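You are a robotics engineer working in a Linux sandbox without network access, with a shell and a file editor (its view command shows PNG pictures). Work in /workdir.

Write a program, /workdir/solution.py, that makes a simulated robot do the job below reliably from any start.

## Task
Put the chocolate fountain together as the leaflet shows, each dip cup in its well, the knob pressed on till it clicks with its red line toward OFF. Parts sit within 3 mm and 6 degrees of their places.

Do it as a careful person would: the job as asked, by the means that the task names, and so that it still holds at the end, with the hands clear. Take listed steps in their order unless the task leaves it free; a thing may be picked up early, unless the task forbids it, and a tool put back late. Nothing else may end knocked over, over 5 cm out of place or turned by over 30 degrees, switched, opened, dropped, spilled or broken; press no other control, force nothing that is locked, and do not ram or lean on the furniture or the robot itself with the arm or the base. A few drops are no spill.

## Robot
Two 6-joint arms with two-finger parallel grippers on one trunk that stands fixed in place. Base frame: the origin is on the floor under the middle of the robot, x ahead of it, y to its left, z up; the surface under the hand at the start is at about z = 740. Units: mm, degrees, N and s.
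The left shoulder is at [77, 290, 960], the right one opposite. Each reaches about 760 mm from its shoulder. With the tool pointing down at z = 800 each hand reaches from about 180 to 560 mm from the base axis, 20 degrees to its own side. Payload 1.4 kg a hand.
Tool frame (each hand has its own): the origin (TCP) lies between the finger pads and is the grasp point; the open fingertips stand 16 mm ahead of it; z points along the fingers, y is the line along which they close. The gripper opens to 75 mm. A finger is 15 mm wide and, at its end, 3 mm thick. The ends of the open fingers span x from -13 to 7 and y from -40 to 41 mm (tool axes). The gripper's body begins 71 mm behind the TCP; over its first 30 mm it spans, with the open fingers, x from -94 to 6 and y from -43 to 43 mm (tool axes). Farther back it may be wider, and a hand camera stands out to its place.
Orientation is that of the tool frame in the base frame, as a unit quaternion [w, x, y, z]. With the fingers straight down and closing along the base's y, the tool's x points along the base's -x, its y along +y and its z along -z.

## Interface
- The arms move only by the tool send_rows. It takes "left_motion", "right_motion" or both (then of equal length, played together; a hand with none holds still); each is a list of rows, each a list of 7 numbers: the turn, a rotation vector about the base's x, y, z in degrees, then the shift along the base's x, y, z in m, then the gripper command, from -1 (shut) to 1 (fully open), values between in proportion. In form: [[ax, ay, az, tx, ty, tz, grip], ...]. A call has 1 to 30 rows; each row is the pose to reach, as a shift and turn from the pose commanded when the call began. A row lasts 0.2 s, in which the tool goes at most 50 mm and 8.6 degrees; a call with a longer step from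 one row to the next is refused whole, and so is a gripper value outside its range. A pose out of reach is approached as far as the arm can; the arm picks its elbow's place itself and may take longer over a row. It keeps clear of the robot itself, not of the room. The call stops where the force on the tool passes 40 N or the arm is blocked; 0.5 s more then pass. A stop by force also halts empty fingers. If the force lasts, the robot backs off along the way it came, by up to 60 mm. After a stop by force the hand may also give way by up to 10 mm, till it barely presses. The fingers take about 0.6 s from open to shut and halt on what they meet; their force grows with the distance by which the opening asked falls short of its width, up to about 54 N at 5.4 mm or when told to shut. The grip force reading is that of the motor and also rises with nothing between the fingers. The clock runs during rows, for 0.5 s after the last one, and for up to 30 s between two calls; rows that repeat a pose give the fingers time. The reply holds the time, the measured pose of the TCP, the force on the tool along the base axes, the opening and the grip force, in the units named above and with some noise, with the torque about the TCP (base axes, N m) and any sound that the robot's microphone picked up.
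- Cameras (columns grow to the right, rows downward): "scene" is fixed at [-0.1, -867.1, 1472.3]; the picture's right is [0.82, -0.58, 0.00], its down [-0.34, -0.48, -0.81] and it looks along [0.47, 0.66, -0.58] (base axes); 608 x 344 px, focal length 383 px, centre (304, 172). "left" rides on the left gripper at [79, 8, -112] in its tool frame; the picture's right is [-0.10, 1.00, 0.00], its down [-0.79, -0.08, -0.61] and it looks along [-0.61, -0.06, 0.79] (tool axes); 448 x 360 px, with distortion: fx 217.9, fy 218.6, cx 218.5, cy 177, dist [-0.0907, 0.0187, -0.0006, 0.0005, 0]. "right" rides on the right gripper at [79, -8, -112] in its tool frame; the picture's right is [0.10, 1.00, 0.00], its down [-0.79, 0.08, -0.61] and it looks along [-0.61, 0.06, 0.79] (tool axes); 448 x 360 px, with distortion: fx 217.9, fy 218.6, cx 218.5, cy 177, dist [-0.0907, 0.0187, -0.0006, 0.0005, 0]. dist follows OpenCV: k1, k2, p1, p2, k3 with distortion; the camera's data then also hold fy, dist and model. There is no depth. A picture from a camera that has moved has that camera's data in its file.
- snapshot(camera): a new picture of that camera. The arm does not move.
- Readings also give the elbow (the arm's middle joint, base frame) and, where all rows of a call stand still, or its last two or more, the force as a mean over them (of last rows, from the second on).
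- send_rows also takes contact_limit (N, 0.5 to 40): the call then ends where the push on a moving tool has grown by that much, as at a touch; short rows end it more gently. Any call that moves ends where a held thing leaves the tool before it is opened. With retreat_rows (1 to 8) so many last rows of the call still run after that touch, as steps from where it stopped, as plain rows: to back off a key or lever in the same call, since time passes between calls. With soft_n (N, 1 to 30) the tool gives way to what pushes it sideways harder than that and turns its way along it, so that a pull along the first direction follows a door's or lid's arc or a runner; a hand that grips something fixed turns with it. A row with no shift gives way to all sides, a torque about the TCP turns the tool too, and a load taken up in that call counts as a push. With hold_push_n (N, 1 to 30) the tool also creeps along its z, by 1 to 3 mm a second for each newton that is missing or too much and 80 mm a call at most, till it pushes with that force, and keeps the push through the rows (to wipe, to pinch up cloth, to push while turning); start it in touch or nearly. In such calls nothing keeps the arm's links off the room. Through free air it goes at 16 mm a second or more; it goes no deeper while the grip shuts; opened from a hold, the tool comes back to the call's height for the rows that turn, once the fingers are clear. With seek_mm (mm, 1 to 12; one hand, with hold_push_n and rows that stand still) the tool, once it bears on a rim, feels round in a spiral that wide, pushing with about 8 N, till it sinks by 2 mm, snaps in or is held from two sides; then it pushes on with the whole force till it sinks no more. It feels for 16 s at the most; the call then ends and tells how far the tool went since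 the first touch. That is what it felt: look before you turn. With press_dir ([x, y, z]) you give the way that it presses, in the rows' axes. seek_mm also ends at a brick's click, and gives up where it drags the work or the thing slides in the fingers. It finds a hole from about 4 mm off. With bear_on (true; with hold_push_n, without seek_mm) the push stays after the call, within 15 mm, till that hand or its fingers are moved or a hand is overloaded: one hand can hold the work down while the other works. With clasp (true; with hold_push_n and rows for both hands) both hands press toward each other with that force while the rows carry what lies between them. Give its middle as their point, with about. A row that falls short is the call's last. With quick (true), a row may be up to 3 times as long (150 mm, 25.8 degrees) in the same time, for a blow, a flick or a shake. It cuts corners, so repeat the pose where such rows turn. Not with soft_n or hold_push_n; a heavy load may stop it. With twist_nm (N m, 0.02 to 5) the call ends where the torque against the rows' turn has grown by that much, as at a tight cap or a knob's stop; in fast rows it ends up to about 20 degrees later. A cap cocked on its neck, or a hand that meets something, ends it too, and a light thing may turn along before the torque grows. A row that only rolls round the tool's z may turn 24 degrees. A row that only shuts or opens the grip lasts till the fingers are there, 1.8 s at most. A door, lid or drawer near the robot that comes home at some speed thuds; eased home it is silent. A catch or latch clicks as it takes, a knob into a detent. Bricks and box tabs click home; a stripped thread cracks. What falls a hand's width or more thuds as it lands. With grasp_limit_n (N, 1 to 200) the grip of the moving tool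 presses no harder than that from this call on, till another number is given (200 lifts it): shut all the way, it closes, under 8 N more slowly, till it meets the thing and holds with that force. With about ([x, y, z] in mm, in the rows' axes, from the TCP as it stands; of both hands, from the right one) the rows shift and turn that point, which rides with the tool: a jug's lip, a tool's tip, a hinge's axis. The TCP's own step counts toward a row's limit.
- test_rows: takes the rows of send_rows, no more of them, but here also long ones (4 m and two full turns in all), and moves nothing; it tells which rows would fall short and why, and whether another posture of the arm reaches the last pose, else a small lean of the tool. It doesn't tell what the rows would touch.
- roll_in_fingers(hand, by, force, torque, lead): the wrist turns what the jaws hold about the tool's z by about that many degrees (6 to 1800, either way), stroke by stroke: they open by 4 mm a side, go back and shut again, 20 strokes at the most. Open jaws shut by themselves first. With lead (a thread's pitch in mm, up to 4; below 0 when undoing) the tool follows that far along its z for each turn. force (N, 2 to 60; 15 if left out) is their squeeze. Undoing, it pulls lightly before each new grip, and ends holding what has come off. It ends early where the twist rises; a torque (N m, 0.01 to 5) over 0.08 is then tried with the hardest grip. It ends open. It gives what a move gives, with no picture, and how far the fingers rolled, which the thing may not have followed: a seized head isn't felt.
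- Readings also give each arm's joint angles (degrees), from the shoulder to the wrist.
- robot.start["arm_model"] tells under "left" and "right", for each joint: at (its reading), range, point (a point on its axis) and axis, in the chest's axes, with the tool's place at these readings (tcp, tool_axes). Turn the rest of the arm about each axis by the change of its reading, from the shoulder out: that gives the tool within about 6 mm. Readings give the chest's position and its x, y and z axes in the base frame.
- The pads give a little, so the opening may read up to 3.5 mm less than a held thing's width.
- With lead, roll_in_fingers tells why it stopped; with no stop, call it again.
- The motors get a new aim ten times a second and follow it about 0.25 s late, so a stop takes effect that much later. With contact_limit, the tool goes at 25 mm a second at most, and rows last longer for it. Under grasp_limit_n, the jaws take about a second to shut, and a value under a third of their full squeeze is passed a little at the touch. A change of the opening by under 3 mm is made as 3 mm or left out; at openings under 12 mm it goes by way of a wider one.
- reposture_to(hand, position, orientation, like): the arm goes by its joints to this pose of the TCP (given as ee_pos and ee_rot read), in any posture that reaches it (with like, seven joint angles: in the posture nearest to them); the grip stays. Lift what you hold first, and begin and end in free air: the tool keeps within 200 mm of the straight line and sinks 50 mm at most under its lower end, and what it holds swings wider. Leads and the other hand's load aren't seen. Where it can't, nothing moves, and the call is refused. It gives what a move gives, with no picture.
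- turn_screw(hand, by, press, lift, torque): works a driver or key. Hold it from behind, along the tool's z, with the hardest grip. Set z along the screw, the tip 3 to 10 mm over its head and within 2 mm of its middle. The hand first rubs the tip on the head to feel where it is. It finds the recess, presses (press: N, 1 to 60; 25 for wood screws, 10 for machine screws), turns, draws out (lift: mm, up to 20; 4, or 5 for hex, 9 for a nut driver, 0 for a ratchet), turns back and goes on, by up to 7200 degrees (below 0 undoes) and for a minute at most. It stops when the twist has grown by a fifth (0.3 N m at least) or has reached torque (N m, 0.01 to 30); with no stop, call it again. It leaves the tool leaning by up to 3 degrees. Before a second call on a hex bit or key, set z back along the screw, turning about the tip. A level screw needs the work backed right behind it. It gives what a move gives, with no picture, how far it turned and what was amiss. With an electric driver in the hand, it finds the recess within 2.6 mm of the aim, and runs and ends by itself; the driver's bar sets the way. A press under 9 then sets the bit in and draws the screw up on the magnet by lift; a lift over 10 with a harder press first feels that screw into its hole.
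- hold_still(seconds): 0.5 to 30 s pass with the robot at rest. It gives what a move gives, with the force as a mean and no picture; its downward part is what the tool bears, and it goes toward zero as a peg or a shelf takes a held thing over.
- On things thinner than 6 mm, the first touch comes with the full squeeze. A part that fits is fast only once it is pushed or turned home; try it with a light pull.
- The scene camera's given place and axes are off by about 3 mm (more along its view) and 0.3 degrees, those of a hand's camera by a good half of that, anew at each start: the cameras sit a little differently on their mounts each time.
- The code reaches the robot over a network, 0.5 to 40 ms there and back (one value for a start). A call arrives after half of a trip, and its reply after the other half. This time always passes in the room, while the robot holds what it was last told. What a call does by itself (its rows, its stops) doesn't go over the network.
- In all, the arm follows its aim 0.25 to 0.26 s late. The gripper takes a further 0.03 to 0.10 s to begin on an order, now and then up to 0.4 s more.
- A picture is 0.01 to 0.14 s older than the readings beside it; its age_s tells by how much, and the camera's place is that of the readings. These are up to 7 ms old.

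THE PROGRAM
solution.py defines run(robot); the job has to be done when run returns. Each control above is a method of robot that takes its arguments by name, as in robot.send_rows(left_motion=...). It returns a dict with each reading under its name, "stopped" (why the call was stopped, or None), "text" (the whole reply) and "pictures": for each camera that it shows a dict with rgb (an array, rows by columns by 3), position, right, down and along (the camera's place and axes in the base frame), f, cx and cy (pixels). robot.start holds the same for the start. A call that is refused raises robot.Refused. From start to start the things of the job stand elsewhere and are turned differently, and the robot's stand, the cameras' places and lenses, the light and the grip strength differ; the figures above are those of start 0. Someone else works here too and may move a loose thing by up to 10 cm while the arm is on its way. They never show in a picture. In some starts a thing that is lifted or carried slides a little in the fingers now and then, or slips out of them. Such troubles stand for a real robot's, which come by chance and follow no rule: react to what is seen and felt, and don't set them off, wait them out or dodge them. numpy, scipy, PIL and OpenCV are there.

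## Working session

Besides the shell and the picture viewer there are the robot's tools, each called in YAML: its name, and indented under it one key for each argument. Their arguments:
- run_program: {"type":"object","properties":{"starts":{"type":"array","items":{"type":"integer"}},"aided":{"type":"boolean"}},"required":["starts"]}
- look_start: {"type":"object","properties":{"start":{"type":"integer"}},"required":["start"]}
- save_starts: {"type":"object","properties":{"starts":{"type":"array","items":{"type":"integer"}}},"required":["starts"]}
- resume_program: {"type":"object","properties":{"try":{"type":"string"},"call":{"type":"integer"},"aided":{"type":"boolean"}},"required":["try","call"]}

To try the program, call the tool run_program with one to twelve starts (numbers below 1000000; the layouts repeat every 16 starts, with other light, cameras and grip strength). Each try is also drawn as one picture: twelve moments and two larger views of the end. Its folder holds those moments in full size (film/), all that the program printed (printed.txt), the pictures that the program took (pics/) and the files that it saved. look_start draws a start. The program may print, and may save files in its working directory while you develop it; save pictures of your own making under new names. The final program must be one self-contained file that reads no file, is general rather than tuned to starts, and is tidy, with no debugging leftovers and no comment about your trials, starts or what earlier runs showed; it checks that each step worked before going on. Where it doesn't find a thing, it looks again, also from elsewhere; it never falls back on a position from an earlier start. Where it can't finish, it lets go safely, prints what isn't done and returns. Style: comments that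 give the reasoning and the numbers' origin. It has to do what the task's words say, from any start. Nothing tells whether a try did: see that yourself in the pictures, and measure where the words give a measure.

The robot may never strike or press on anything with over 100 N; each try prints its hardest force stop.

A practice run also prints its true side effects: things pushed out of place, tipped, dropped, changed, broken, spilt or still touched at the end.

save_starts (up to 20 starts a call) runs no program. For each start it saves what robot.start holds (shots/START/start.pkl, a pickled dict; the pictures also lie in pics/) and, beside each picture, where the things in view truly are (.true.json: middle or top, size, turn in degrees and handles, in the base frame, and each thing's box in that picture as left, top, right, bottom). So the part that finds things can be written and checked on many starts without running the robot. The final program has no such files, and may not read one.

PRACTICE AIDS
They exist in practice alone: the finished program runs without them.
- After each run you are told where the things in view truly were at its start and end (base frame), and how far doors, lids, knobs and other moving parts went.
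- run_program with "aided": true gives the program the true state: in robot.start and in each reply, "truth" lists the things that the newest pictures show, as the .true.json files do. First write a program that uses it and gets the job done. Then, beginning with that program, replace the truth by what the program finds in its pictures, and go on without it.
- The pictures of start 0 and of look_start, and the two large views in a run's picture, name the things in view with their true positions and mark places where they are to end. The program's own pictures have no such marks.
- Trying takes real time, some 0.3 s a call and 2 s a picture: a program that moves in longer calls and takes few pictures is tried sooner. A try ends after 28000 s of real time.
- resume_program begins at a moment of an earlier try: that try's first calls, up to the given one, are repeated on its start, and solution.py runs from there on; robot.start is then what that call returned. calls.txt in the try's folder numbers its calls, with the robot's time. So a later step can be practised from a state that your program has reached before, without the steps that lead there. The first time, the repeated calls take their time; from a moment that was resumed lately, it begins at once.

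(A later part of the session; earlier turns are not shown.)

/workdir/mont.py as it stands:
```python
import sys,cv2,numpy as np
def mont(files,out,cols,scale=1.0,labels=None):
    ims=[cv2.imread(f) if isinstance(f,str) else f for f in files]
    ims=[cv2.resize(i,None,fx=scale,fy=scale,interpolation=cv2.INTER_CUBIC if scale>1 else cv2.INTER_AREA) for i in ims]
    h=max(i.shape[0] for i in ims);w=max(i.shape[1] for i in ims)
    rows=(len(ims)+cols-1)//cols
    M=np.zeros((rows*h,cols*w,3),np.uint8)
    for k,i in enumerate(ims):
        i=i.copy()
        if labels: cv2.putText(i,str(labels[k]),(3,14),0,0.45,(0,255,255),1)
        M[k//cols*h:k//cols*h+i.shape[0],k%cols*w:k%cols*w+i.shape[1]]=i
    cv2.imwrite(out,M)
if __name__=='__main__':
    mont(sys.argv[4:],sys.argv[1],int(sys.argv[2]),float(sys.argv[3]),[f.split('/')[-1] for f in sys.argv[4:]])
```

```bash
cd /workdir; cat src/s6_plan.py; cat src/s2_shapes.py
```

```text
# ---------------------------------------------------------------- planning

GRIP_POINT = np.array([3.0, 0.0, 10.0])  # a part's axis goes through here, near the fingers' ends
AMPLE = 25.0                             # mm of room that is enough
BARRED, HOPELESS = 1e3, 1e6              # costs of a pose that is just impossible, and far from possible
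TILTS = np.arange(0, 91, 5)
HEADINGS = np.arange(0, 360, 10)
# Places in the tool frame that the camera sees well: ahead of the fingers, and beside them.
VIEW_SPOTS = np.array([(45, 0, 60), (45, 0, 110), (45, 0, 160), (20, 85, 50), (20, -85, 50), (10, 110, 100), (10, -110, 100)])
# The table; the kitchen counter that overhangs its far edge; the robot's platform, and the
# arms' feet and the pole on it (as test_rows tells them).
FURNITURE = [(block, block.pose) for block in (Block((1000, 2000, 40), Pose([650, 0, TABLE_Z - 40])),
                                               Block((600, 2000, 80), Pose([1060, 0, 1070])),
                                               Block((320, 980, 280), Pose([0, 0, 600])),
                                               Block((240, 720, 170), Pose([0, 0, 880])))]


# Where a part is taken or left: with the fingers so far open, and going so far straight up.
Site = collections.namedtuple("Site", "kind place gap lift")


@functools.lru_cache(maxsize=None)
def hand_balls(gap):
    """Balls (x, y, z in the tool frame, and radius) that cover the hand and its camera."""
    fingers = np.vstack([finger_points(gap, 1), finger_points(gap, -1)])
    rail = [(x, y * max(31, gap / 2 + 13), z, 15) for x in np.linspace(-6, -81, 5)
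            for y in np.linspace(-1, 1, 5) for z in (-75, -92)]
    motor = [(-44, 0, -120, 38), (-44, 0, -160, 42)]
    camera = [(15, 0, -130, 14), (40, 0, -128, 13), (62, 0, -125, 13), (86, 8, -121, 17), (86, -8, -121, 17)]
    return np.vstack([np.c_[fingers, np.zeros(len(fingers))], rail, motor, camera])


def load_balls(kind, pose):
    """Points on a carried part that has this pose in the tool frame."""
    lines = [solid.pose.to_world(line[0][::3]) for solid in kind.solids for line in solid.edges(np.array([1e4, 0, 0]))]
    points = pose.to_world(np.vstack(lines))
    return np.c_[points, np.full(len(points), 2.0)]


def grasp_pose(kind, place, heading, tilt):
    axes = tool_axes(heading, tilt)
    return Pose(place + kind.grip_height * UP - axes @ GRIP_POINT, axes)


def hover_pose(grasp):
    """Back from a grasp, where the fingers are clear of the part and the camera sees all of it."""
    return grasp.shifted(-60 * grasp.R[:, 2] - 50 * grasp.R[2, 2] * UP)


def taking_gap(kind):
    return min(kind.width + 20, 75)


def leaving_gap(kind):
    return kind.width + 12


class Planner:
    """Chooses grasps and ways that are in reach and clear of what the world holds now."""

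    def __init__(self, world, without=(), other_arm=None, other_postures=()):
        self.world = world
        self.solids = world.solids(without) + FURNITURE
        for q in (world.q[other_arm], *other_postures) if other_arm else ():
            # The robot itself stops an arm 40 to 60 mm short of the other.
            arm = Balls(self.arm_balls(other_arm, q, hand_balls(50)) + [0, 0, 0, 55])
            self.solids.append((arm, arm.pose))
        self.origins = np.array([pose.p for _, pose in self.solids])
        self.bounds = np.array([solid.bound for solid, _ in self.solids])

    def arm_balls(self, side, q, balls):
        """The hand's balls in the room, and some more for the forearm and wrist."""
        frames = self.world.link_frames(side, q)[0]
        links = np.vstack([np.linspace(frames[3].p, frames[4].p, 6), frames[5].p])
        return np.c_[np.vstack([frames[-1].to_world(balls[:, :3]), links]), np.r_[balls[:, 3], [45.0] * 7]]

    def gaps(self, side, q, balls):
        """The arm's distance from each solid, up to AMPLE."""
        balls = self.arm_balls(side, q, balls)
        centres, radii = balls[:, :3], balls[:, 3]
        near = cdist(self.origins, centres) - self.bounds[:, None] - radii < AMPLE
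        gaps = np.full(len(self.solids), AMPLE)
        for index in np.flatnonzero(near.any(1)):
            (solid, pose), some = self.solids[index], near[index]
            gaps[index] = (solid.distance(pose.to_local(centres[some])) - radii[some]).min(initial=AMPLE)
        return gaps

    def pose_cost(self, side, poses, balls):
        """Grows as the arm nears a joint's limit or a solid in any of these poses.

        It is over BARRED where the arm can't be, and still tells by how much, so that a search finds its way out.
        """
        chain, margin, slack, gaps = self.world.chains[side], 99.0, 45.0, AMPLE
        for pose in poses:
            if chain.margin(chain.solve(pose)) < -40:  # more than the arm's errors can make up for
                return HOPELESS
            q = self.world.joints_for(side, pose, rounds=2)
            margin, slack = min(margin, chain.margin(q)), min(slack, chain.slack(q))
            if margin < -20:
                return HOPELESS
            gaps = np.minimum(gaps, self.gaps(side, q, balls))
            lack = max(0.0, -margin) / 2 + max(0.0, -gaps.min())
            if lack > 12:
                return HOPELESS
        tight = np.maximum(0.0, 6 - np.r_[margin, gaps])
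        return (max(0.0, 22 - margin)**2 / 45 + (45 - slack)**2 / 100 + ((AMPLE - gaps)**2).sum() / AMPLE + 3 * tight @ tight
                + BARRED * (lack > 0) * (1 + lack))

    def site_cost(self, site, side, grasp):
        """The cost of taking or leaving a part at this site, with the hand in this pose."""
        swing = wrap(bearing(grasp.R[:, 1]) - 90 - bearing(site.place - self.world.chains[side].foot))
        hover = hover_pose(grasp)
        poses = grasp, hover, grasp.shifted(site.lift * UP), grasp.shifted((hover.p - grasp.p) / 2)
        return self.pose_cost(side, poses, hand_balls(site.gap)) + abs(swing) / 30

    def grasp_cost(self, site, side, tilt, heading):
        least, best, most = site.kind.tilts
        if abs(wrap(heading - bearing(site.place - self.world.chains[side].foot))) > 100 - 0.6 * tilt or not least <= tilt <= most:
            return HOPELESS
        return self.site_cost(site, side, grasp_pose(site.kind, site.place, heading, tilt)) + ((tilt - best) / 15)**2

    def grasp_costs(self, site):
        """The same by side, tilt and heading."""
        return np.array([[[self.grasp_cost(site, side, tilt, heading) for heading in HEADINGS]
                          for tilt in TILTS] for side in SIDES])

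    def polish(self, sites, side, angles, rigid):
        """The cost, tilt and two headings of the best way between two sites that is near these angles.

        If rigid, the headings keep their difference.
        """
        def cost(angles):
            return sum(self.grasp_cost(site, side, angles[0], heading) for site, heading in zip(sites, angles[1:]))

        ways = np.array([(1, 0, 0), (0, 2, 2)] if rigid else [(1, 0, 0), (0, 2, 0), (0, 0, 2)], float)
        fit = minimize(lambda steps: cost(angles + steps @ ways), np.zeros(len(ways)), method="Nelder-Mead",
                       options={"initial_simplex": 2 * np.eye(len(ways) + 1)[:, 1:], "maxfev": 70, "xatol": 0.1, "fatol": 0.1})
        return fit.fun, *(angles + fit.x @ ways)

    def viewpoints(self, side, target, balls):
        """Poses, the best first, from which the hand's camera has a near view of the target."""
        found = []
        for tilt, swing, spot in itertools.product(range(5, 81, 15), range(-75, 76, 15), VIEW_SPOTS):
            axes = tool_axes(bearing(target - self.world.chains[side].foot) + swing, tilt)
            pose = Pose(target - axes @ spot, axes)
            cost = self.pose_cost(side, [pose], balls)
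            if cost < BARRED:
                found.append((cost + np.linalg.norm(spot - self.world.mounts[side].p) / 20, pose))
        return sorted(found, key=lambda offer: offer[0])

    def sweep(self, side, start, goal):
        """Poses from start to goal in even steps of distance, heading and height from the arm's foot."""
        foot = self.world.chains[side].foot
        ends = np.array([(np.hypot(*(pose.p - foot)[:2]), bearing(pose.p - foot), pose.p[2]) for pose in (start, goal)])
        first, last = about_z(-ends[0, 1]) @ start.R, about_z(-ends[1, 1]) @ goal.R
        length = max(np.linalg.norm(goal.p - start.p) / 25, np.linalg.norm(start.twist_to(goal)[3:]) / 6)
        poses = []
        for share in np.linspace(0, 1, int(length) + 2)[1:]:
            radius, heading, height = ends[0] + share * (ends[1] - ends[0])
            poses.append(Pose(foot * [1, 1, 0] + about_z(heading) @ [radius, 0, height],
                              about_z(heading) @ turn(share * turn_vector(last @ first.T)) @ first))
        return poses

    def raised(self, side, pose, height, radius):
        """The pose taken up to this height and in to this radius, or as near to it as is in reach."""
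        chain = self.world.chains[side]
        offset = (pose.p - chain.foot) * [1, 1, 0]
        for change in (0, -10, -20, 20, -35, -50, 50, -75, -100, 100, -140, -180):
            out = unit(offset) * (min(np.linalg.norm(offset), radius) + change)
            via = Pose(chain.foot * [1, 1, 0] + out + max(height, pose.p[2]) * UP, pose.R)
            if chain.margin(self.world.joints_for(side, via)) > 2:
                return via
        return pose

    def route(self, side, goal, balls):
        """Legs (lists of joint angles) to the goal: up, across and down. None if no way is clear.

        The way across is over the height of all loose parts, as one may have been moved unseen.
        """
        start, chain = self.world.hand(side), self.world.chains[side]
        lowest = min((balls[:, :3] @ pose.R[2] - balls[:, 3]).min() for pose in (start, goal))
        floor = TABLE_Z + 75 - lowest if np.linalg.norm((goal.p - start.p)[:2]) > 60 else 0.0
        at_ends = np.minimum(*(self.gaps(side, self.world.joints_for(side, pose), balls) for pose in (start, goal)))
        wanted, best, least_lack = np.minimum(at_ends - 3, 22.0), None, 12.0
        base, rng = max(floor, min(start.p[2], goal.p[2])), np.random.default_rng(0)
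        # The plain ways come first; then the same again and again, with random swerves at both ends.
        for swerve, rise, radius in itertools.product(range(12), (0, 40, 90, 150, 220, 300), (999, 450, 340)):
            swerves = rng.normal(size=(2, 6)) * [40, 40, 0, 0, 0, 15] * min(swerve, 1)
            stops = [start, *(self.raised(side, pose.twisted(twist), base + rise, radius)
                              for pose, twist in zip((start, goal), swerves)), goal]
            sweeps = [self.sweep(side, a, b) for a, b in zip(stops, stops[1:]) if np.linalg.norm(a.twist_to(b)) > 0.5]
            lack = 0.0
            for pose in itertools.chain(*sweeps):
                q = self.world.joints_for(side, pose)
                gaps = self.gaps(side, q, balls)
                lack = max(lack, (wanted - gaps).max())
                if lack >= least_lack or chain.margin(q) < -3 or (gaps < np.minimum(wanted, 5)).any():
                    break
            else:
                best, least_lack = sweeps, lack
            if best is not None and least_lack <= 2 * swerve:
                return [[self.world.joints_for(side, pose) for pose in sweep] for sweep in best]
        return None


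def pair_costs(take, leave):
    """For each turn of the part (in steps of HEADINGS), the cost of the best way to carry it over."""
    return np.array([(take + np.roll(leave, -step, axis=2)).min() for step in range(len(HEADINGS))])


def best_pair(take, leave, step):
    """The side of the best way with that turn, and its tilt and headings for taking and leaving."""
    total = take + np.roll(leave, -step, axis=2)
    side, tilt, heading = np.unravel_index(total.argmin(), total.shape)
    return SIDES[side], np.array([TILTS[tilt], HEADINGS[heading], HEADINGS[heading] + HEADINGS[step]], float)


# ------------------------------------------------------------------ shapes

class Lathe:
    """A solid of revolution about z.

    Its section is a run of (radius, height, shows) corners that goes up the
    inside and down the outside; a corner that shows is seen as a ring.
    """

    def __init__(self, corners, place=(0, 0, 0)):
        corners = np.array(corners, float)
        self.pose = Pose(place)
        self.corners, self.rings = corners[:, :2], corners[corners[:, 2] > 0, :2]
        self.start, self.end = self.corners[:-1], self.corners[1:].copy()
        self.end[self.end[:, 1] == self.start[:, 1], 1] -= 0.01  # a flat face is a very flat cone
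        self.slope = (self.end[:, 0] - self.start[:, 0]) / (self.end[:, 1] - self.start[:, 1])
        self.low = np.minimum(self.start[:, 1], self.end[:, 1])
        self.high = np.maximum(self.start[:, 1], self.end[:, 1])
        self.bound = np.hypot(*self.corners.T).max()

    def edges(self, eye):
        """Points on the rings and on the outline seen from eye, and the step from each to the next."""
        lines = []
        for radius, height in self.rings:
            angles = np.linspace(0, 2 * np.pi, int(np.clip(1.6 * radius, 16, 56)), endpoint=False)
            out = np.c_[np.cos(angles), np.sin(angles), 0 * angles] * radius
            lines.append((out + height * UP, np.cross(UP, out) * angles[1]))
        for start, end, slope in zip(self.start, self.end, self.slope):
            grazing = (start[0] + slope * (eye[2] - start[1])) / np.hypot(*eye[:2])
            if start[1] - end[1] > 4 and abs(grazing) < 0.95:
                for angle in np.arctan2(eye[1], eye[0]) + np.arccos(grazing) * np.array([1, -1]):
                    axes = np.array([[np.cos(angle), np.sin(angle), 0], UP])
                    lines.append(line_points(start @ axes, end @ axes, 3.0))
        return lines

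    def hides(self, points, rays):
        """Whether the ray from each point meets the solid (a quadratic for each cone)."""
        radius = self.start[:, 0] + self.slope * (points[:, 2:] - self.start[:, 1])
        growth = self.slope * rays[:, 2:]
        a = (rays[:, :2]**2).sum(1, keepdims=True) - growth**2 + 1e-12
        b = (points[:, :2] * rays[:, :2]).sum(1, keepdims=True) - radius * growth
        square = b**2 - a * ((points[:, :2]**2).sum(1, keepdims=True) - radius**2)
        way = (-b + np.sqrt(np.abs(square)) * np.array([1, -1])[:, None, None]) / a
        height = points[:, 2:] + way * rays[:, 2:]
        return ((square > 0) & (way > 2.0) & (height >= self.low) & (height <= self.high)).any((0, 2))

    def distance(self, points):
        """Each point's distance from the surface; below 0 within its outside."""
        offsets = np.c_[np.hypot(points[:, 0], points[:, 1]), points[:, 2]][:, None] - self.start
        sides = self.end - self.start
        shares = (offsets[..., 0] * sides[:, 0] + offsets[..., 1] * sides[:, 1]) / (sides**2).sum(1)
        gaps = np.hypot(*(offsets - shares.clip(0, 1)[..., None] * sides).T).min(0, initial=np.inf)
        within = ((points[:, 2:] > self.low) & (points[:, 2:] < self.high)
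                  & (offsets[..., 0] < self.slope * offsets[..., 1])).any(1)
        return np.where(within, -gaps, gaps)


class Block:
    """A box that stands on the origin of its frame."""

    def __init__(self, size, pose=None):
        self.size = np.array(size, float)
        self.pose = (pose or Pose([0, 0, 0])) @ Pose(UP * self.size / 2)
        self.bound = np.linalg.norm(self.size) / 2

    def edges(self, eye):
        corners = np.array(list(itertools.product((-0.5, 0.5), repeat=3))) * self.size
        return [line_points(a, b, 10.0) for a, b in itertools.combinations(corners, 2)
                if (a != b).sum() == 1 and np.linalg.norm(a - b) > 20]

    def hides(self, points, rays):
        ways = (self.size / 2 * np.array([1, -1])[:, None, None] - points) / (rays + 1e-12)
        return ways.max(0).min(1) > np.maximum(ways.min(0).max(1), 0.0) + 1.0

    def distance(self, points):
        beyond = np.abs(points) - self.size / 2
        return np.linalg.norm(beyond.clip(0), axis=1) + beyond.max(1).clip(None, 0)


class Balls:
    """Balls (x, y, z and radius) that are only to be kept clear of."""

    def __init__(self, balls):
        self.pose = Pose(balls[:, :3].mean(0))
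        self.centres, self.radii = balls[:, :3] - self.pose.p, balls[:, 3]
        self.bound = (np.linalg.norm(self.centres, axis=1) + self.radii).max()

    def edges(self, eye):
        return []

    def hides(self, points, rays):
        return np.zeros(len(points), bool)

    def distance(self, points):
        return (cdist(points, self.centres) - self.radii).min(1)


def line_points(start, end, spacing):
    count = max(2, int(np.linalg.norm(end - start) / spacing))
    step = (end - start) / count
    return start + (np.arange(count)[:, None] + 0.5) * step, np.tile(step, (count, 1))


class Kind:
    """What a thing looks like, and how it is held: by this width, at this height, with the hand so tilted.

    Tilts are the least, the best and the most. At about 25 degrees the camera has its best
    view of a held part and its seat; at 10 a push goes straight through the soft wrist.
    """

    def __init__(self, colour, solids, width=None, grip_height=None, tilts=(0, 25, 65)):
        self.colour, self.solids = colour, solids
        self.width, self.grip_height, self.tilts = width, grip_height, tilts
        points = np.vstack([solid.pose.to_world(line[0]) for solid in solids
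                            for line in solid.edges(np.array([1e4, 0, 0]))])
        self.radius, self.height = np.hypot(*points[:, :2].T).max(), points[:, 2].max()


# The sizes (mm) were measured in close pictures from the hand cameras.
SPIGOT = 8.0                          # each part of the tower sinks this far over the one below
PLATE = (170.0, 320.0, 26.0)          # base frame of the fountain: x points away from the knob
HOUSING_X, HOUSING_TOP = 17.6, 74.0
SHAFT_X = -67.0
WELLS = {"teal cup": (40.0, 118.2), "pink cup": (-40.0, 118.2),    # the leaflet's FROM ABOVE
         "purple cup": (40.0, -118.2), "yellow cup": (-40.0, -118.2)}
IN_HOLDER = (0.0, 0.0, 8.0)           # where the auger's foot stands in its holder
LEAFLET_LEAN = 27.0
RED_LINE_Z = 17.6                     # over the knob's foot


def tube(height, *below):
    """The tower's tube, with its spigot on top and these corners under its shoulder."""
    shoulder = height - SPIGOT
    return Lathe([(12.2, 0, 0), (12.2, height, 1), (16.4, height - 0.2, 1), (16.4, shoulder, 1),
                  (21, shoulder, 1), *below])


def tier(radius):
    return Kind("pale", [tube(32, (21, 10.7, 1), (radius, 1.6, 1), (radius, 0, 0))], 42, 21)


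def cup(colour):
    section = [(0, 3, 0), (19.5, 3, 0), (22.8, 44.6, 0), (23.6, 45.6, 1), (24.9, 44.5, 0), (21.3, 0, 1)]
    return Kind(colour, [Lathe(section)], 48, 36)


KINDS = {
    "base": Kind("dark", [
        Block(PLATE),
        Lathe([(12, 50, 0), (12, HOUSING_TOP, 1), (16.6, HOUSING_TOP, 1), (16.6, 66, 1), (49.6, 66, 1),
               (56.5, 53.5, 1), (56.5, 36.6, 1), (56.5, 26, 0)], (HOUSING_X, 0, 0)),
        Lathe([(0, 36, 0), (3, 36, 0), (3, 26, 0)], (SHAFT_X, 0, 0)),
        *[Lathe([(22.4, PLATE[2], 1)], (x, y, 0)) for x, y in WELLS.values()]]),
    "leaflet": Kind("pale", [Block((1, 420, 297), Pose([0, 0, 0], turn([0, LEAFLET_LEAN, 0])))]),
    "holder": Kind("wood", [Block((80, 80, 8)), Block((44, 44, 52), Pose([0, 0, 8]))]),
    "knob": Kind("pale", [Lathe([(0, 17.4, 0), (9.6, 17.4, 1), (10.9, 15.2, 1), (11.4, 0, 1)])], 22, 13, (0, 10, 65)),
    "basin": Kind("pale", [tube(58, (21, 2.6, 1)),
                           Lathe([(21, 2, 0), (54, 2, 0), (71.1, 33, 1), (75.5, 33, 1), (56, 0, 0)])],
                  42, 44),
    "long sleeve": Kind("dark", [tube(44, (21, 0, 1))], 42, 24),
    "short sleeve": Kind("pale", [tube(30, (21, 0, 1))], 42, 16),
    "large tier": tier(56), "medium tier": tier(46), "small tier": tier(36),
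    "crown": Kind("dark", [Lathe([(6.5, 13, 0), (6.5, 16, 1), (18, 16, 1), (25, 26, 1), (27, 26, 1),
                                  (26.5, 15, 1), (21, 15, 0), (21, 0, 1)])], 54, 21),
    "auger": Kind("pale", [Lathe([(0, 233, 0), (6, 233, 1), (6, 5, 0), (10.4, 5, 1), (10.4, 0, 0)]),
                           Balls(np.array([(0, 0, z, 12) for z in range(15, 195, 10)]))],  # its thin flights
                  12, 224, (60, 70, 90)),
    **{name: cup(name.split()[0]) for name in WELLS},
}


def finger_points(gap, side):
    """Points on one finger, a wedge, in the tool frame; its outline is from the other hand's camera."""
    points = []
    for z in (16, 8, 0, -10, -20, -30, -40, -51, -62):
        back, thickness = (np.interp(-z, (-16, 0, 40, 62), values) for values in ((-3, -13, -55, -94), (3, 6, 19, 27)))
        points += [(x, side * (gap / 2 + y), z) for x in np.linspace(7, back, int((39 - back) / 16))
                   for y in (0, thickness)]
    return np.array(points)
```

```bash
cd /workdir; cat src/s4_world.py src/s3_picture.py
```

```text
# --------------------------------------------------------------- estimator

class Thing:
    """A thing in the room. Its pose is `anchor`, nudged by its six numbers of the state.

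    The anchor is given in its carrier's frame: the room (None), a hand's side or another thing.
    """

    def __init__(self, name, slot):
        self.name, self.kind, self.slot = name, KINDS[name], slot
        self.anchor = self.carrier = None
        self.mark = None  # of the knob: degrees from its own x to its red line


class Fit(dict):
    """For each side's picture and each thing in it: the length of its edges that fit, and of all (in 4 pixels)."""

    def length(self, which):
        return sum(total for pair, (_, total) in self.items() if which in pair)

    def share(self, which):
        """The share that fits, of a thing's edges or of those in a side's picture."""
        return sum(fitting for pair, (fitting, _) in self.items() if which in pair) / max(self.length(which), 1e-9)


class World:
    """One Kalman filter over the arms' errors and the poses of all things.

    The hands are read up to a centimetre and some degrees from where they are,
    while the parts have about a millimetre of play. So each picture is matched
    edge by edge to the shapes above, which tells both where the things are and
    how the readings err.
    """

    FOOT_DOUBT = (7.0, 1.0)    # mm and degrees by which an arm's foot may differ from the model
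    LINK_DOUBT = (2.0, 0.7)    # the same for each link
    JOINT_DOUBT = 3.0          # degrees by which a joint's zero may be off
    SAG_DOUBT = 2.0            # degrees a pitch joint gives under an arm reaching 500 mm
    MOUNT_DOUBT = (1.5, 0.25)  # the hand camera's mount
    REST_DOUBT = (0.7, 0.2)    # what the model leaves over; it changes with the posture
    EDGE_DOUBT = 1.0           # pixels, for an edge point with no other within 4 pixels
    JOINT_AXES = (2, 1, 1, 1, 2, 0)

    def __init__(self, chains, mounts, names):
        self.chains, self.mounts = chains, mounts
        self.q = dict.fromkeys(SIDES, np.zeros(6))  # the joint readings now, and at the last look
        self.looked = self.q.copy()
        doubts = []

        def slot(values):
            doubts.extend(values)
            return np.arange(len(doubts) - len(values), len(doubts))

        link_doubts = np.tile(np.repeat(self.LINK_DOUBT, 3), (7, 1))
        link_doubts[0] = np.repeat(self.FOOT_DOUBT, 3)
        link_doubts[np.arange(1, 7), np.add(self.JOINT_AXES, 3)] = self.JOINT_DOUBT
        self.links = {side: np.array([slot(row) for row in link_doubts]) for side in SIDES}
        self.sag = {side: slot([self.SAG_DOUBT] * 3) for side in SIDES}
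        self.mount = {side: slot(np.repeat(self.MOUNT_DOUBT, 3)) for side in SIDES}
        self.rest = {side: slot(np.repeat(self.REST_DOUBT, 3)) for side in SIDES}
        self.things = [Thing(name, slot(np.zeros(6))) for name in names]
        self.state, self.spread = np.zeros(len(doubts)), np.diag(np.square(doubts))

    def __getitem__(self, name):
        return next(thing for thing in self.things if thing.name == name)

    def known(self):
        return [thing for thing in self.things if thing.anchor is not None]

    def put(self, thing, anchor, doubt, carrier=None):
        """Start a thing's estimate afresh."""
        thing.anchor, thing.carrier = anchor, carrier
        self.state[thing.slot] = self.spread[thing.slot] = self.spread[:, thing.slot] = 0.0
        self.loosen(thing.slot, doubt)

    def loosen(self, slot, doubt):
        """Add doubt: for each number of the slot, or along each row of a matrix."""
        ways = np.diag(doubt) if np.ndim(doubt) == 1 else doubt
        self.spread[np.ix_(slot, slot)] += ways.T @ ways

    def fading(self, side, q):
        """The share of the last look's leftover error that holds at these joint angles: it fades over some 20 degrees."""
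        return np.exp(-np.linalg.norm(q - self.looked[side]) / 20.0)

    def note_look(self, side):
        slot, kept = self.rest[side], self.fading(side, self.q[side])
        self.state[slot] *= kept
        self.spread[slot] *= kept
        self.spread[:, slot] *= kept
        self.loosen(slot, np.repeat(self.REST_DOUBT, 3) * np.sqrt(1 - kept**2))
        self.looked[side] = self.q[side]

    # Each frame comes with its effect: the twist it makes for a change of the state.

    def nudge(self, pose, effect, slot, share=1.0):
        pose, effect = pose.nudged(share * self.state[slot]), effect.copy()
        effect[:, slot] += share * pose.leverage()
        return pose, effect

    def link_frames(self, side, q):
        """Where the links truly are at these readings, and the load on each pitch joint."""
        chain = self.chains[side]
        slopes = np.radians(np.cumsum(q[1:4]) - [90.0, 90.0 + chain.STRAIGHT, 90.0])
        spans = np.cos(slopes) * [chain.UPPER, chain.FORE, chain.WRIST + 60.0]  # out to the hand's mass
        loads = np.cumsum(spans[::-1])[::-1] / 500.0
        errors = self.state[self.links[side]]
        errors[2:5, 4] += loads * self.state[self.sag[side]]
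        return chain.frames(q, errors), loads

    def joints_for(self, side, pose, rounds=3):
        """The joint readings at which the hand truly has this pose."""
        chain = self.chains[side]
        q = chain.solve(pose)
        for _ in range(rounds):
            true = self.link_frames(side, q)[0][-1].nudged(self.fading(side, q) * self.state[self.rest[side]])
            q = chain.solve(pose @ true.inverse() @ chain.pose(q))
        return q

    def hand_frame(self, side, q=None):
        q = self.q[side] if q is None else q
        frames, loads = self.link_frames(side, q)
        effect = np.zeros((6, len(self.state)))
        for frame, slot in zip(frames, self.links[side]):
            effect[:, slot] = frame.leverage()
        effect[:, self.sag[side]] = effect[:, self.links[side][2:5, 4]] * loads
        return self.nudge(frames[-1], effect, self.rest[side], self.fading(side, q))

    def camera_frame(self, side, q=None):
        hand, effect = self.hand_frame(side, q)
        return self.nudge(hand @ self.mounts[side], effect, self.mount[side])

    def frame(self, thing):
        if thing.carrier is None:
            return self.nudge(thing.anchor, np.zeros((6, len(self.state))), thing.slot)
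        pose, effect = self.hand_frame(thing.carrier) if thing.carrier in SIDES else self.frame(thing.carrier)
        return self.nudge(pose @ thing.anchor, effect, thing.slot)

    def pose(self, thing):
        return self.frame(thing)[0]

    def hand(self, side):
        return self.hand_frame(side)[0]

    def camera(self, picture):
        return self.camera_frame(picture.side, picture.q)[0]

    def solids(self, without=()):
        """Every known thing's solids with their poses."""
        poses = [(thing, self.pose(thing)) for thing in self.known() if thing not in without]
        return [(solid, pose @ solid.pose) for thing, pose in poses for solid in thing.kind.solids]

    def hidden(self, points, eye, solids):
        rays, hidden = unit(eye - points), np.zeros(len(points), bool)
        for solid, pose in solids:
            hidden |= solid.hides(pose.to_local(points), rays @ pose.R)
        return hidden

    def visible_edges(self, picture, things):
        """For each thing, the edge points that the picture should show and their steps, in its frame."""
        camera, solids, edges = self.camera(picture), self.solids(), {}
        for thing in things:
            if thing.name == "leaflet":  # its print has too many false edges; it is only kept clear of
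                continue
            pose = self.pose(thing)
            lines = [(solid.pose.to_world(points), steps @ solid.pose.R.T) for solid in thing.kind.solids
                     for points, steps in solid.edges((pose @ solid.pose).to_local(camera.p))]
            points, steps = (np.vstack(part) for part in zip(*lines))
            keep = picture.shows(picture.project(camera, pose.to_world(points)))
            keep[keep] = ~self.hidden(pose.to_world(points[keep]), camera.p, solids)
            if keep.sum() >= 8:
                edges[thing] = points[keep], steps[keep]
        return edges

    def drawn(self, picture, thing, points, steps):
        """Where a thing's edge points lie in the picture, their normals, and how much edge each stands for."""
        camera, pose = self.camera(picture), self.pose(thing)
        pixels = picture.project(camera, pose.to_world(points))
        strides = picture.project(camera, pose.to_world(points + steps)) - pixels
        return pixels, unit(strides[:, ::-1] * [-1, 1]), np.minimum(np.linalg.norm(strides, axis=1) / 4.0, 1.0)

    def pixel_rows(self, picture, thing, points, normals):
        """How far each of the thing's points moves along its normal in the picture, per unit of the state."""
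        (camera, camera_effect), (pose, effect) = self.camera_frame(picture.side, picture.q), self.frame(thing)
        points = pose.to_world(points)
        moves = picture.project(camera, points + 0.01 * np.eye(3)[:, None]) - picture.project(camera, points)
        gradient = (moves * normals).sum(-1).T / 0.01
        return np.c_[gradient, np.radians(np.cross(points, gradient))] @ (effect - camera_effect)

    def weigh_in(self, prior, rows, misses, weights, tolerance):
        """Set the state from the prior and these measurements, with outliers weighed down.

        Returns the spread that goes with it.
        """
        misses, trust = misses + rows @ (self.state - prior), weights
        for softness in (4.0, 2.0, 1.0, 1.0):
            trust = weights / (1 + ((misses - rows @ (self.state - prior)) / (softness * tolerance))**2)
            spread = np.linalg.solve(np.eye(len(prior)) + self.spread @ (rows.T * trust) @ rows, self.spread)
            self.state = prior + spread @ rows.T @ (trust * misses)
        return (spread + spread.T) / 2

    def match(self, pictures, things, rough=False, start=None):
        """Fit the state to the edges of these things, in one picture or one from each hand.

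        A rough fit goes by their outlines against the table alone, and reaches three times as far.
        With a start, a state that is known to be near, only the edges next to that are taken.
        """
        self.q.update({picture.side: picture.q for picture in pictures})
        for side in SIDES:
            self.note_look(side)
        prior, spread, fit = self.state.copy(), self.spread, Fit()
        self.state = prior if start is None else start
        edges = [(picture, *seen) for picture in pictures for seen in self.visible_edges(picture, things).items()]
        scale, most = 3.0 if rough else 1.0, 7.0 if start is None else 3.0
        for least in (3.0, 2.0, 1.5, 1.5) if edges else ():
            found = []
            for picture, thing, (points, steps) in edges:
                pixels, normals, lengths = self.drawn(picture, thing, points, steps)
                rows = self.pixel_rows(picture, thing, points, normals)
                reach = np.clip(2.5 * np.sqrt(np.abs(((rows @ spread) * rows).sum(1))), least * scale, most * scale)
                misses, clear = (picture.find_outline(thing.kind.colour, pixels, normals, reach) if rough
                                 else picture.find_edges(pixels, normals, reach))
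                fit[picture.side, thing] = lengths @ ((np.abs(misses) < scale) * np.minimum(2.5 * clear, 1)), lengths.sum()
                found.append((rows, misses, clear * lengths / (scale * self.EDGE_DOUBT)**2))
            spread = self.weigh_in(prior, *(np.concatenate(part) for part in zip(*found)), 0.6 * scale)
        self.spread = spread
        return fit

    def search(self, pictures, things, slot, ways):
        """The state, changed in this slot by up to about twice these ways, that best lays the edges along the pictures' grain.

        Random changes are tried, and then more like the best of them, on an ever less blurred grain.
        """
        state, pixels = self.state, []
        for picture in pictures:
            edges, drawings = self.visible_edges(picture, things), []
            for way in (*ways, np.zeros(6)):
                self.state = state.copy()
                self.state[slot] += way
                drawings.append([np.concatenate(part) for part in
                                 zip(*(self.drawn(picture, thing, *edges[thing]) for thing in edges))])
            if edges:
                at, normals, lengths = drawings.pop()
                doubled = (normals @ [1, 1j])**2 * lengths
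                pixels.append((picture, at, np.array([drawing[0] - at for drawing in drawings]), np.c_[doubled.real, doubled.imag]))
        rng, best = np.random.default_rng(0), np.vstack([np.eye(len(ways)), -np.eye(len(ways))]) * np.sqrt(len(ways))
        for blur in (4.0, 4.0, 3.0, 2.0, 1.5, 1.0, 1.0):
            tries = rng.multivariate_normal(best.mean(0), np.cov(best.T) + 0.003 * np.eye(len(ways)), 500)
            scores = -0.1 * (tries**2).sum(1)
            for picture, at, moves, wanted in pixels:
                grain = cv2.GaussianBlur(picture.grain, (0, 0), blur) * np.sqrt(blur)
                scores += (lookup(grain, at + np.tensordot(tries, moves, 1)) * wanted).sum((1, 2))
            best = tries[np.argsort(-scores)[:40]]
        self.state, state = state, state.copy()
        state[slot] += best[0] @ ways
        return state

    def track(self, pictures, suspects):
        """Match all things, and where that goes badly, see whether something has jumped.

        The suspects are sides, whose arms may err more than was thought, and things that may
        have shifted, each with the ways in which it can. A jump has to fit clearly better.
        """
        self.q.update({picture.side: picture.q for picture in pictures})
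        for side in SIDES:
            self.note_look(side)
        prior = self.state.copy(), self.spread.copy()
        fit = self.match(pictures, self.known())
        for suspect, ways in suspects:
            if fit.length(suspect) < 6 or fit.share(suspect) > 0.75:
                continue
            slot = self.rest[suspect] if suspect in SIDES else suspect.slot
            shown = [picture for picture in pictures if picture.side == suspect or suspect not in SIDES]
            start = self.search(shown, [thing for thing in self.known() if suspect in (thing, thing.carrier, *SIDES)], slot, ways)
            kept, (self.state, self.spread) = (self.state, self.spread), (array.copy() for array in prior)
            self.loosen(slot, ways)
            loosened = self.state.copy(), self.spread.copy()
            other = self.match(pictures, self.known(), start=start)
            print("  jump?", getattr(suspect, "name", suspect), "%.2f -> %.2f of %.0f" % (fit.share(suspect), other.share(suspect), fit.length(suspect)), (self.state - kept[0])[slot])  #dbg
            if other.share(suspect) > max(0.5, fit.share(suspect) + 0.08 + 1.5 / fit.length(suspect)):
                print("  JUMP")  #dbg
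                fit, prior = other, loosened
            else:
                self.state, self.spread = kept
        return fit

    def refit(self, pictures, thing, anchors, doubt):
        """Start a thing afresh from each anchor and keep the best fit. Returns the share of edges that fit."""
        before, fits = (self.state, self.spread), []
        for anchor in anchors:
            self.state, self.spread = (array.copy() for array in before)
            self.put(thing, anchor, doubt, thing.carrier)
            fits.append((self.match(pictures, [thing]).share(thing), anchor, self.state, self.spread))
        share, thing.anchor, self.state, self.spread = max(fits, key=lambda fit: fit[0])
        return share

    def local(self, thing):
        """The thing's pose in its carrier's frame."""
        return thing.anchor.nudged(self.state[thing.slot])

    def grip_doubt(self, part):
        """The ways in which a held part can slide between the pads or swing about their line, each by about 1 mm."""
        x, y, z = self.local(part).R  # the tool's axes in the part's frame
        # The knob is too small for its lean to be seen well, and the auger's foot is far from the fingers.
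        turns = np.array([y, np.cross(y, UP) / 3]) / (30.0 if part.kind.radius > 15 else 200.0)
        return np.block([[np.array([x, y / 4, z]), np.zeros((3, 3))],
                         [np.cross(part.kind.grip_height * UP, turns), np.degrees(turns)]])


# ---------------------------------------------------------------- pictures

# Logarithms of red/green, blue/green and brightness, less those of the table top, which takes
# out the light and each camera's cast: mean and spread, as sampled on the things themselves.
COLOURS = {"table": ((0.0, 0.0, -0.05), (0.05, 0.05, 0.35)),
           "pale": ((0.19, 0.13, 0.1), (0.06, 0.07, 0.5)),
           "dark": ((0.5, -0.01, -1.0), (0.12, 0.09, 0.4)),
           "wood": ((0.36, -0.18, 0.0), (0.06, 0.07, 0.3)),
           "teal": ((-0.8, 0.23, -0.7), (0.25, 0.07, 0.6)),
           "pink": ((0.76, 0.45, -0.2), (0.18, 0.09, 0.6)),
           "purple": ((0.47, 0.87, -0.7), (0.1, 0.16, 0.6)),
           "yellow": ((0.39, -1.05, -0.5), (0.1, 0.25, 0.6))}
LABELS = {colour: label for label, colour in enumerate(COLOURS)}
TABLE, UNSEEN = LABELS["table"], -1


class Picture:
    """A hand camera's picture, with the joint angles at which it was taken."""

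    def __init__(self, data, side, q, gap, mount):
        self.side, self.q, self.rgb = side, q, data["rgb"]
        self.focal = np.array([data["f"], data.get("fy", data["f"])])
        self.centre = np.array([data["cx"], data["cy"]]) - 0.5  # pixel middles are whole numbers here
        self.lens = data.get("dist", np.zeros(5))
        self.tone = cv2.GaussianBlur(self.rgb.astype(np.float32), (0, 0), 0.7)
        self.free = np.zeros(self.rgb.shape[:2], np.uint8)  # 1 where it shows neither its border nor a gripper
        self.free[4:-4, 4:-4] = 1
        self.blank_hand(mount, gap)
        logs = np.log(cv2.GaussianBlur(self.rgb.astype(np.float32), (0, 0), 0.8) + 10)
        self.hue = logs @ np.array([[1, 0, 1 / 3], [-1, -1, 1 / 3], [0, 1, 1 / 3]], np.float32)
        self.labels = None

    def label(self, table_hue):
        """Give each pixel its likeliest colour."""
        costs = [(((self.hue - table_hue - mean) / spread)**2 + 2 * np.log(spread)).sum(-1)
                 for mean, spread in np.array(list(COLOURS.values()), np.float32)]
        self.labels = np.where(self.free, np.argmin(costs, axis=0), UNSEEN).astype(np.int8)

    def labels_at(self, camera, points):
        return lookup(self.labels, self.project(camera, points))

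    def project(self, camera, points):
        x, y, z = np.moveaxis(camera.to_local(points), -1, 0)
        z = np.maximum(z, np.hypot(x, y) / 2.5 + 1e-6)  # what lies beside or behind lands outside the picture
        x, y = x / z, y / z
        k1, k2, p1, p2, k3 = self.lens
        square = x * x + y * y
        gain = 1 + square * (k1 + square * (k2 + square * k3)) + 2 * (p2 * x + p1 * y)
        return np.stack([(x * gain + square * p2) * self.focal[0] + self.centre[0],
                         (y * gain + square * p1) * self.focal[1] + self.centre[1]], -1)

    def blank_hand(self, camera, gap):
        """Mark what a gripper covers as unseen. `camera` is this picture's, in that gripper's tool frame."""
        cover = np.zeros_like(self.free)
        rail = np.array(list(itertools.product((7, -94), (-45, 45), (-60, -100))))
        for corners in (finger_points(gap, 1), finger_points(gap, -1), rail):
            if camera.to_local(corners)[:, 2].max() > 0:
                cv2.fillConvexPoly(cover, cv2.convexHull(np.round(self.project(camera, corners)).astype(np.int32)), 1)
        self.free[cv2.dilate(cover, np.ones((7, 7), np.uint8)) > 0] = 0

    def shows(self, pixels):
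        return lookup(self.free, pixels) > 0

    def find_edges(self, pixels, normals, reach):
        """How far along each normal the nearest clear edge lies, and how clear it is (0 to 1)."""
        offsets = np.arange(-np.ceil(reach.max()) - 1, np.ceil(reach.max()) + 1.1, 0.25)
        across = (pixels[:, None] + normals[:, None] * offsets[:, None]).astype(np.float32)
        along = (normals[:, None, ::-1] * [-1, 1]).astype(np.float32)
        profile = sum(cv2.remap(self.tone, across + step * along, None, cv2.INTER_CUBIC,
                                borderMode=cv2.BORDER_REPLICATE) for step in (-1, 0, 1)) / 3
        profile /= profile.mean(1, keepdims=True) / 2 + 60  # the offset keeps the grain of dark areas from counting
        slope = np.linalg.norm(profile[:, 4:] - profile[:, :-4], axis=-1)
        before, here, after, offsets = slope[:, :-2], slope[:, 1:-1], slope[:, 2:], offsets[3:-3]
        peaks = here * ((here >= before) & (here > after) & (np.abs(offsets) <= reach[:, None]))
        best = np.arange(len(pixels)), (peaks * np.exp(-1.4 * (offsets / reach[:, None])**2)).argmax(1)
        bend = np.minimum(before[best] - 2 * here[best] + after[best], -1e-9)
        between = np.clip(0.5 * (before[best] - after[best]) / bend, -1, 1)
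        return offsets[best[1]] + 0.25 * between, np.clip((peaks[best] - 0.025) / 0.1, 0, 1)

    def grain(self):
        """The direction across the edges at each pixel, as a complex number of twice that angle; 0 where it is plain."""
        tone = np.log(self.tone + 30)
        slope = cv2.Sobel(tone, -1, 1, 0) + 1j * cv2.Sobel(tone, -1, 0, 1)
        grain = self.free * (slope**2).sum(-1) / ((np.abs(slope)**2).sum(-1) + 0.1)
        return np.dstack([grain.real, grain.imag]).astype(np.float32)

    def find_outline(self, colour, pixels, normals, reach):
        """Like find_edges, but only for a thing's outline against the table, which can be told from far off."""
        outward = np.where(((pixels - pixels.mean(0)) * normals).sum(1) < 0, -1.0, 1.0)[:, None]
        normals, offsets = normals * outward, np.arange(-24.0, 25.0)
        outermost = (pixels @ normals.T).max(0) - (pixels * normals).sum(1) < 1.0
        labels = lookup(self.labels, pixels[:, None] + normals[:, None] * offsets[:, None])
        inside, outside = (sliding_window_view(labels == LABELS[name], 4, axis=1).mean(2) for name in (colour, "table"))
        steps, offsets = inside[:, :-5] * outside[:, 5:], offsets[4:-4]
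        best = np.arange(len(pixels)), (steps * np.exp(-0.2 * (offsets / reach[:, None])**2)
                                        * (np.abs(offsets) <= reach[:, None])).argmax(1)
        return offsets[best[1]] * outward[:, 0], (steps[best] > 0.5) * outermost


def lookup(image, pixels):
    """The image's values at these pixels; outside it, those of its border."""
    index = (pixels + 0.5).astype(np.int32)
    return image[index[..., 1].clip(0, image.shape[0] - 1), index[..., 0].clip(0, image.shape[1] - 1)]
```

```bash
cd /workdir; cat src/s1_kin.py; cat dev/rp.py; cat dev/q2.py; cat dev/lib.py
```

```text
import collections
import functools
import itertools

import cv2
import numpy as np
from numpy.lib.stride_tricks import sliding_window_view
from scipy.optimize import minimize
from scipy.spatial.distance import cdist
from scipy.spatial.transform import Rotation

TABLE_Z = 740.0
UP = np.array([0.0, 0.0, 1.0])
SIDES = ("left", "right")


# ---------------------------------------------------------------- geometry

def turn(vector):
    """Rotation matrix of a rotation vector in degrees."""
    return cv2.Rodrigues(np.radians(np.asarray(vector, float)))[0]


def turn_vector(matrix):
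    return Rotation.from_matrix(matrix).as_rotvec(degrees=True)


def about_z(angle):
    return turn([0.0, 0.0, angle])


def wrap(angle):
    return (angle + 180.0) % 360.0 - 180.0


def bearing(vector):
    return float(np.degrees(np.arctan2(vector[1], vector[0])))


def unit(vectors):
    return vectors / (np.linalg.norm(vectors, axis=-1, keepdims=True) + 1e-12)


class Pose:
    """A frame: origin p in mm, axes as the columns of R."""

    def __init__(self, p, R=None):
        self.p = np.array(p, float)
        self.R = np.eye(3) if R is None else np.array(R, float)

    def __matmul__(self, other):
        return Pose(self.p + self.R @ other.p, self.R @ other.R)

    def inverse(self):
        return Pose(-self.R.T @ self.p, self.R.T)

    def to_world(self, points):
        return np.asarray(points, float) @ self.R.T + self.p

    def to_local(self, points):
        return (np.asarray(points, float) - self.p) @ self.R

    def shifted(self, shift):
        return Pose(self.p + shift, self.R)

    def twisted(self, twist):
        """Shifted by twist[:3] and turned by twist[3:] about its own origin."""
        return Pose(self.p + twist[:3], turn(twist[3:]) @ self.R)

    def twist_to(self, other):
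        return np.r_[other.p - self.p, turn_vector(other.R @ self.R.T)]

    def nudged(self, twist):
        """Like twisted, for a twist given in this frame's own axes."""
        return self @ Pose(twist[:3], turn(twist[3:]))

    def leverage(self):
        """Maps a small nudge of this frame to a twist about the base's origin."""
        arm = np.radians(np.cross(self.p, self.R.T).T)
        return np.block([[self.R, arm], [np.zeros((3, 3)), self.R]])

    def lean(self):
        return float(np.degrees(np.arccos(np.clip(self.R[2, 2], -1.0, 1.0))))


def tool_axes(heading, tilt):
    """Jaws level, fingers tilted from straight down toward the heading."""
    return about_z(heading) @ turn([0.0, -tilt, 0.0]) @ np.diag([-1.0, 1.0, -1.0])


# -------------------------------------------------------------- kinematics

class Chain:
    """One arm's kinematics. Lengths and joint ranges are those of arm_model.

    The angles are: heading of the arm's plane, shoulder, elbow and wrist
    pitch (as the robot reads them), side swing and roll of the wrist.
    """

    SHOULDER, UPPER, FORE, WRIST, HAND, TCP_OFFSET = 20.0, 264.0, 252.3, 73.9, 166.4, 44.0
    STRAIGHT = 13.76  # elbow reading at which upper arm and forearm are in line
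    LOW = np.array([-140.0, -88.0, 18.0, -88.0, -88.0, -118.0])  # a straighter elbow steers poorly
    HIGH = np.array([140.0, 118.0, 175.0, 88.0, 88.0, 118.0])

    def __init__(self, foot):
        self.foot = np.array(foot, float)

    def frames(self, q, errors=None):
        """The foot's frame, the frame after each joint, and the TCP's pose.

        errors holds a nudge for each of the first seven.
        """
        steps = ((self.foot, [0, 0, 0]),
                 ([0, 0, 0], [0, 0, q[0]]),
                 ([self.SHOULDER, 0, 0], [0, q[1] - 90.0, 0]),
                 ([self.UPPER, 0, 0], [0, q[2] - self.STRAIGHT, 0]),
                 ([self.FORE, 0, 0], [0, q[3] + self.STRAIGHT, 0]),
                 ([self.WRIST, 0, 0], [0, 0, q[4]]),
                 ([0, 0, 0], [q[5], 0, 0]))
        frame, frames = Pose([0, 0, 0]), []
        for link, (shift, rotation) in enumerate(steps):
            frame = frame @ Pose(shift, turn(rotation))
            if errors is not None:
                frame = frame.nudged(errors[link])
            frames.append(frame)
        tool = Pose([self.HAND, 0, -self.TCP_OFFSET], [[0, 0, 1], [0, 1, 0], [-1, 0, 0]])
        return frames + [frame @ tool]

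    def pose(self, q):
        return self.frames(q)[-1]

    def solve(self, pose):
        """Elbow-up joint angles for a TCP pose. The farther it is out of reach, the more the elbow is overbent."""
        wrist = pose.to_world([-self.TCP_OFFSET, 0.0, -self.HAND]) - self.foot
        heading = bearing(wrist)
        axes = about_z(-heading) @ pose.R
        pitch = np.degrees(np.arctan2(-axes[2, 2], axes[0, 2]))
        swing = np.degrees(np.arcsin(np.clip(axes[1, 2], -1.0, 1.0)))
        jaws = about_z(-swing) @ turn([0.0, -pitch, 0.0]) @ axes[:, 1]
        roll = np.degrees(np.arctan2(jaws[2], jaws[1]))
        out = np.hypot(*wrist[:2]) - self.SHOULDER - self.WRIST * np.cos(np.radians(pitch))
        rise = wrist[2] + self.WRIST * np.sin(np.radians(pitch))
        cosine = (out**2 + rise**2 - self.UPPER**2 - self.FORE**2) / (2 * self.UPPER * self.FORE)
        bend = np.arccos(max(cosine, -1.0)) if cosine < 1.0 else -np.arccosh(cosine)
        lift = np.arctan2(rise, out) + np.arctan2(self.FORE * np.sin(bend),
                                                  self.UPPER + self.FORE * np.cos(bend))
        shoulder, elbow = 90.0 - np.degrees(lift), np.degrees(bend) + self.STRAIGHT
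        return np.array([heading, shoulder, elbow, pitch + 90.0 - shoulder - elbow, swing, roll])

    def slack(self, q):
        """How much farther out (mm) the wrist can go."""
        return (self.UPPER + self.FORE) * (1 - np.cos(np.radians(max(q[2] - self.STRAIGHT, 0.0) / 2)))

    def margin(self, q):
        """Degrees left to the nearest joint limit."""
        return float(np.minimum(q - self.LOW, self.HIGH - q).min())
from lib import *
import io,contextlib
from PIL import Image
_TN=TN
class Run:
    def __init__(s,name):
        s.dir=f'/workdir/runs/{name}';s.L=pickle.load(open(s.dir+'/calls.pkl','rb'))
        F=[f for f in sorted(glob.glob(s.dir+'/pics/*.png'),key=lambda f:int(f.split('/')[-1].split('_')[0])) if not f.split('/')[-1].startswith('000')]
        s.F=dict(zip([i for i,c in enumerate(s.L) if c[0]=='snapshot'],F));s.start=s.L[0][2];s.i=0
        s.mounts={sd:Pose(*p) for sd,p in s.start['mounts'].items()} if 'mounts' in s.start else {sd:read_pose(s.start,sd).inverse()@camera_pose(s.start['pictures'][sd]) for sd in SIDES}
    def data(s,i):
        sd=s.L[i][1]['camera'];d=dict(s.L[i][2]['pictures'][sd]);d['rgb']=np.array(Image.open(s.F[i]).convert('RGB'));return sd,d
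    def last(s,i):
        while s.L[i][0]=='snapshot':i-=1
        return s.L[i][2]
    def picture(s,i):
        sd,d=s.data(i);p=Picture(d,sd,CH[sd].solve(camera_pose(d)@s.mounts[sd].inverse()),s.last(i)[sd+'_finger_gap'],s.mounts[sd]);p.call=i;return p
    def truth(s,i): return s.L[i][2].get('truth') or []
    def survey(s): return [s.picture(i) for i in sorted(s.F)[:12]]
    def truths(s,upto=19): return truths([{'truth':c[2].get('truth')} for c in s.L[:upto]])
    def replay(s,cb=None,upto=1e9):
        w=World(CH,s.mounts,("base","holder","leaflet")+STEPS);by={int(t.slot[0]):t for t in w.things}
        def pic(i):
            p=s.picture(i);o=opposite(p.side);p.blank_hand(w.hand(o).inverse()@w.camera(p),s.last(i)[o+'_finger_gap']);return p
        def dec(a):
            if isinstance(a,list):return [dec(x) for x in a]
            if isinstance(a,tuple) and a and isinstance(a[0],str):
                return by[a[1]] if a[0]=='T' else pic(a[1]) if a[0]=='P' else tuple(dec(a[1])) if a[0]=='U' else Pose(a[1],a[2])
            return a
        for n,i,a,k in pickle.load(open(s.dir+'/events.pkl','rb')):
            if i>upto:break
            if n=='state':w.state,w.spread,w.q,w.looked=a[0].copy(),a[1].astype(float),dict(a[2]),dict(a[3]);continue
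            if n=='q':w.q=dict(a);continue
            a=dec(a)
            with contextlib.redirect_stdout(io.StringIO()):r=getattr(w,n)(*a,**{x:dec(y) for x,y in k.items()})
            for p in a[0] if n=='track' and cb else ():cb(w,p,r)
        return w
def tiles(name,calls,out='../v/a.png',cols=3,sc=2,scale=.6,crop=None):
    R=Run(name);o=[]
    def cb(w,p,r):
        if p.call in calls:
            im=draw(w,p,sc);o.append(im if crop is None else im[crop[1]*sc:crop[3]*sc,crop[0]*sc:crop[2]*sc])
    R.replay(cb,max(calls));mont(o,out,cols,scale,sorted(calls))
if __name__=='__main__':
    tiles(sys.argv[1],[int(a) for a in sys.argv[2:]])
from rp import *
R=Run(sys.argv[1]);calls=[int(a) for a in sys.argv[3:]];nm=sys.argv[2];o=[]
def cb(w,p,r):
    if p.call in calls and (p.call not in [x[0] for x in o] or True):
        t=w[nm];c=p.project(w.camera(p),w.pose(t).to_world(UP*t.kind.height/2));h=int(__import__("os").environ.get("H",28));sc=256//h;c=np.array([447,359])-c
        x0,y0=int(np.clip(c[0]-h,0,448-2*h)),int(np.clip(c[1]-h,0,360-2*h))
        im=draw(w,p,sc)[y0*sc:(y0+2*h)*sc,x0*sc:(x0+2*h)*sc];o[:]=[x for x in o if x[0]!=p.call]+[(p.call,im)]
R.replay(cb,max(calls));mont([x[1] for x in o],'../v/a.png',3,.8,[x[0] for x in o])
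import sys,pickle,glob,json,time
sys.path.insert(0,'/workdir')
from mont import mont
for _f in sorted(glob.glob('/workdir/src/s*.py')): exec(compile(open(_f).read(),_f,'exec'))
np.set_printoptions(precision=2,suppress=True,linewidth=200)
def load(run): return pickle.load(open(f'/workdir/runs/{run}/log.pkl','rb'))
def runname(s): return ('008' if s<28 else '009')+f'_start{s}'
def quat(q): return Rotation.from_quat([q[1],q[2],q[3],q[0]]).as_matrix()
def campose(pic):
    u,_,v=np.linalg.svd(np.array([pic['right'],pic['down'],pic['along']],float).T);return Pose(pic['position'],u@v)
def reading(r,side): return Pose(r[side+'_ee_pos'],quat(r[side+'_ee_rot']))
TN={'fountain base':'base','fountain basin':'basin','long tower sleeve':'long sleeve','short tower sleeve':'short sleeve','large fountain tier':'large tier','medium fountain tier':'medium tier','small fountain tier':'small tier','fountain auger':'auger','fountain crown':'crown','control knob':'knob','fountain leaflet':'leaflet','auger holder':'holder',**{c+' dip cup':c+' cup' for c in('pink','teal','yellow','purple')}}
NAMES=list(KINDS)+['short sleeve']
CH={'left':Chain([60,300,960]),'right':Chain([60,-300,960])}
def setup(L):
    mounts={}
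    for e in L:
        if e['cam']!='scene' and e['cam'] not in mounts: mounts[e['cam']]=reading(e['read'],e['cam']).inverse()@campose(e['pic'])
    w=World(CH,mounts,NAMES);pics=[]
    for e in L:
        if e['cam']=='scene':continue
        s=e['cam'];q=CH[s].solve(campose(e['pic'])@mounts[s].inverse());p=Picture(e['pic'],s,q,e['read'][s+'_finger_gap'],mounts[s]);p.tag=e['tag'];pics.append(p)
    return w,pics
def truths(L):
    T=[]
    for e in L:
        for t in e['truth'] or []:
            n=TN.get(t['name'])
            if n is None: continue
            if not any(a==n and np.hypot(*(np.array(t['centre'])-b['centre'])[:2])<30 for a,b in T): T.append((n,t))
    out=[]
    for n,t in T:
        R=about_z(t['yaw']+90);p=np.array(t['centre'][:2]+[t['foot_top_z'][0]],float)
        if n=='leaflet':p=p-96*R[:,0]
        out.append((n,Pose(p,R)))
    return out
def draw(w,p,sc=2,things=None,gamma=.8):
    im=cv2.resize((255*(p.rgb[...,::-1]/255.)**gamma).astype(np.uint8),None,fx=sc,fy=sc,interpolation=cv2.INTER_CUBIC)
    w.q[p.side]=p.q;cam=w.camera(p)
    for t,(P,S) in w.visible_edges(p,things or w.known()).items():
        for u in (p.project(cam,w.pose(t).to_world(P))+.5)*sc-.5: cv2.circle(im,tuple(np.round(u*16).astype(int)),10,(0,0,255),-1,cv2.LINE_AA,4)
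    cs,_=cv2.findContours(cv2.resize(p.free,None,fx=sc,fy=sc,interpolation=0),cv2.RETR_LIST,cv2.CHAIN_APPROX_NONE);cv2.drawContours(im,cs,-1,(255,200,0),1)
    return im[::-1,::-1].copy()
```

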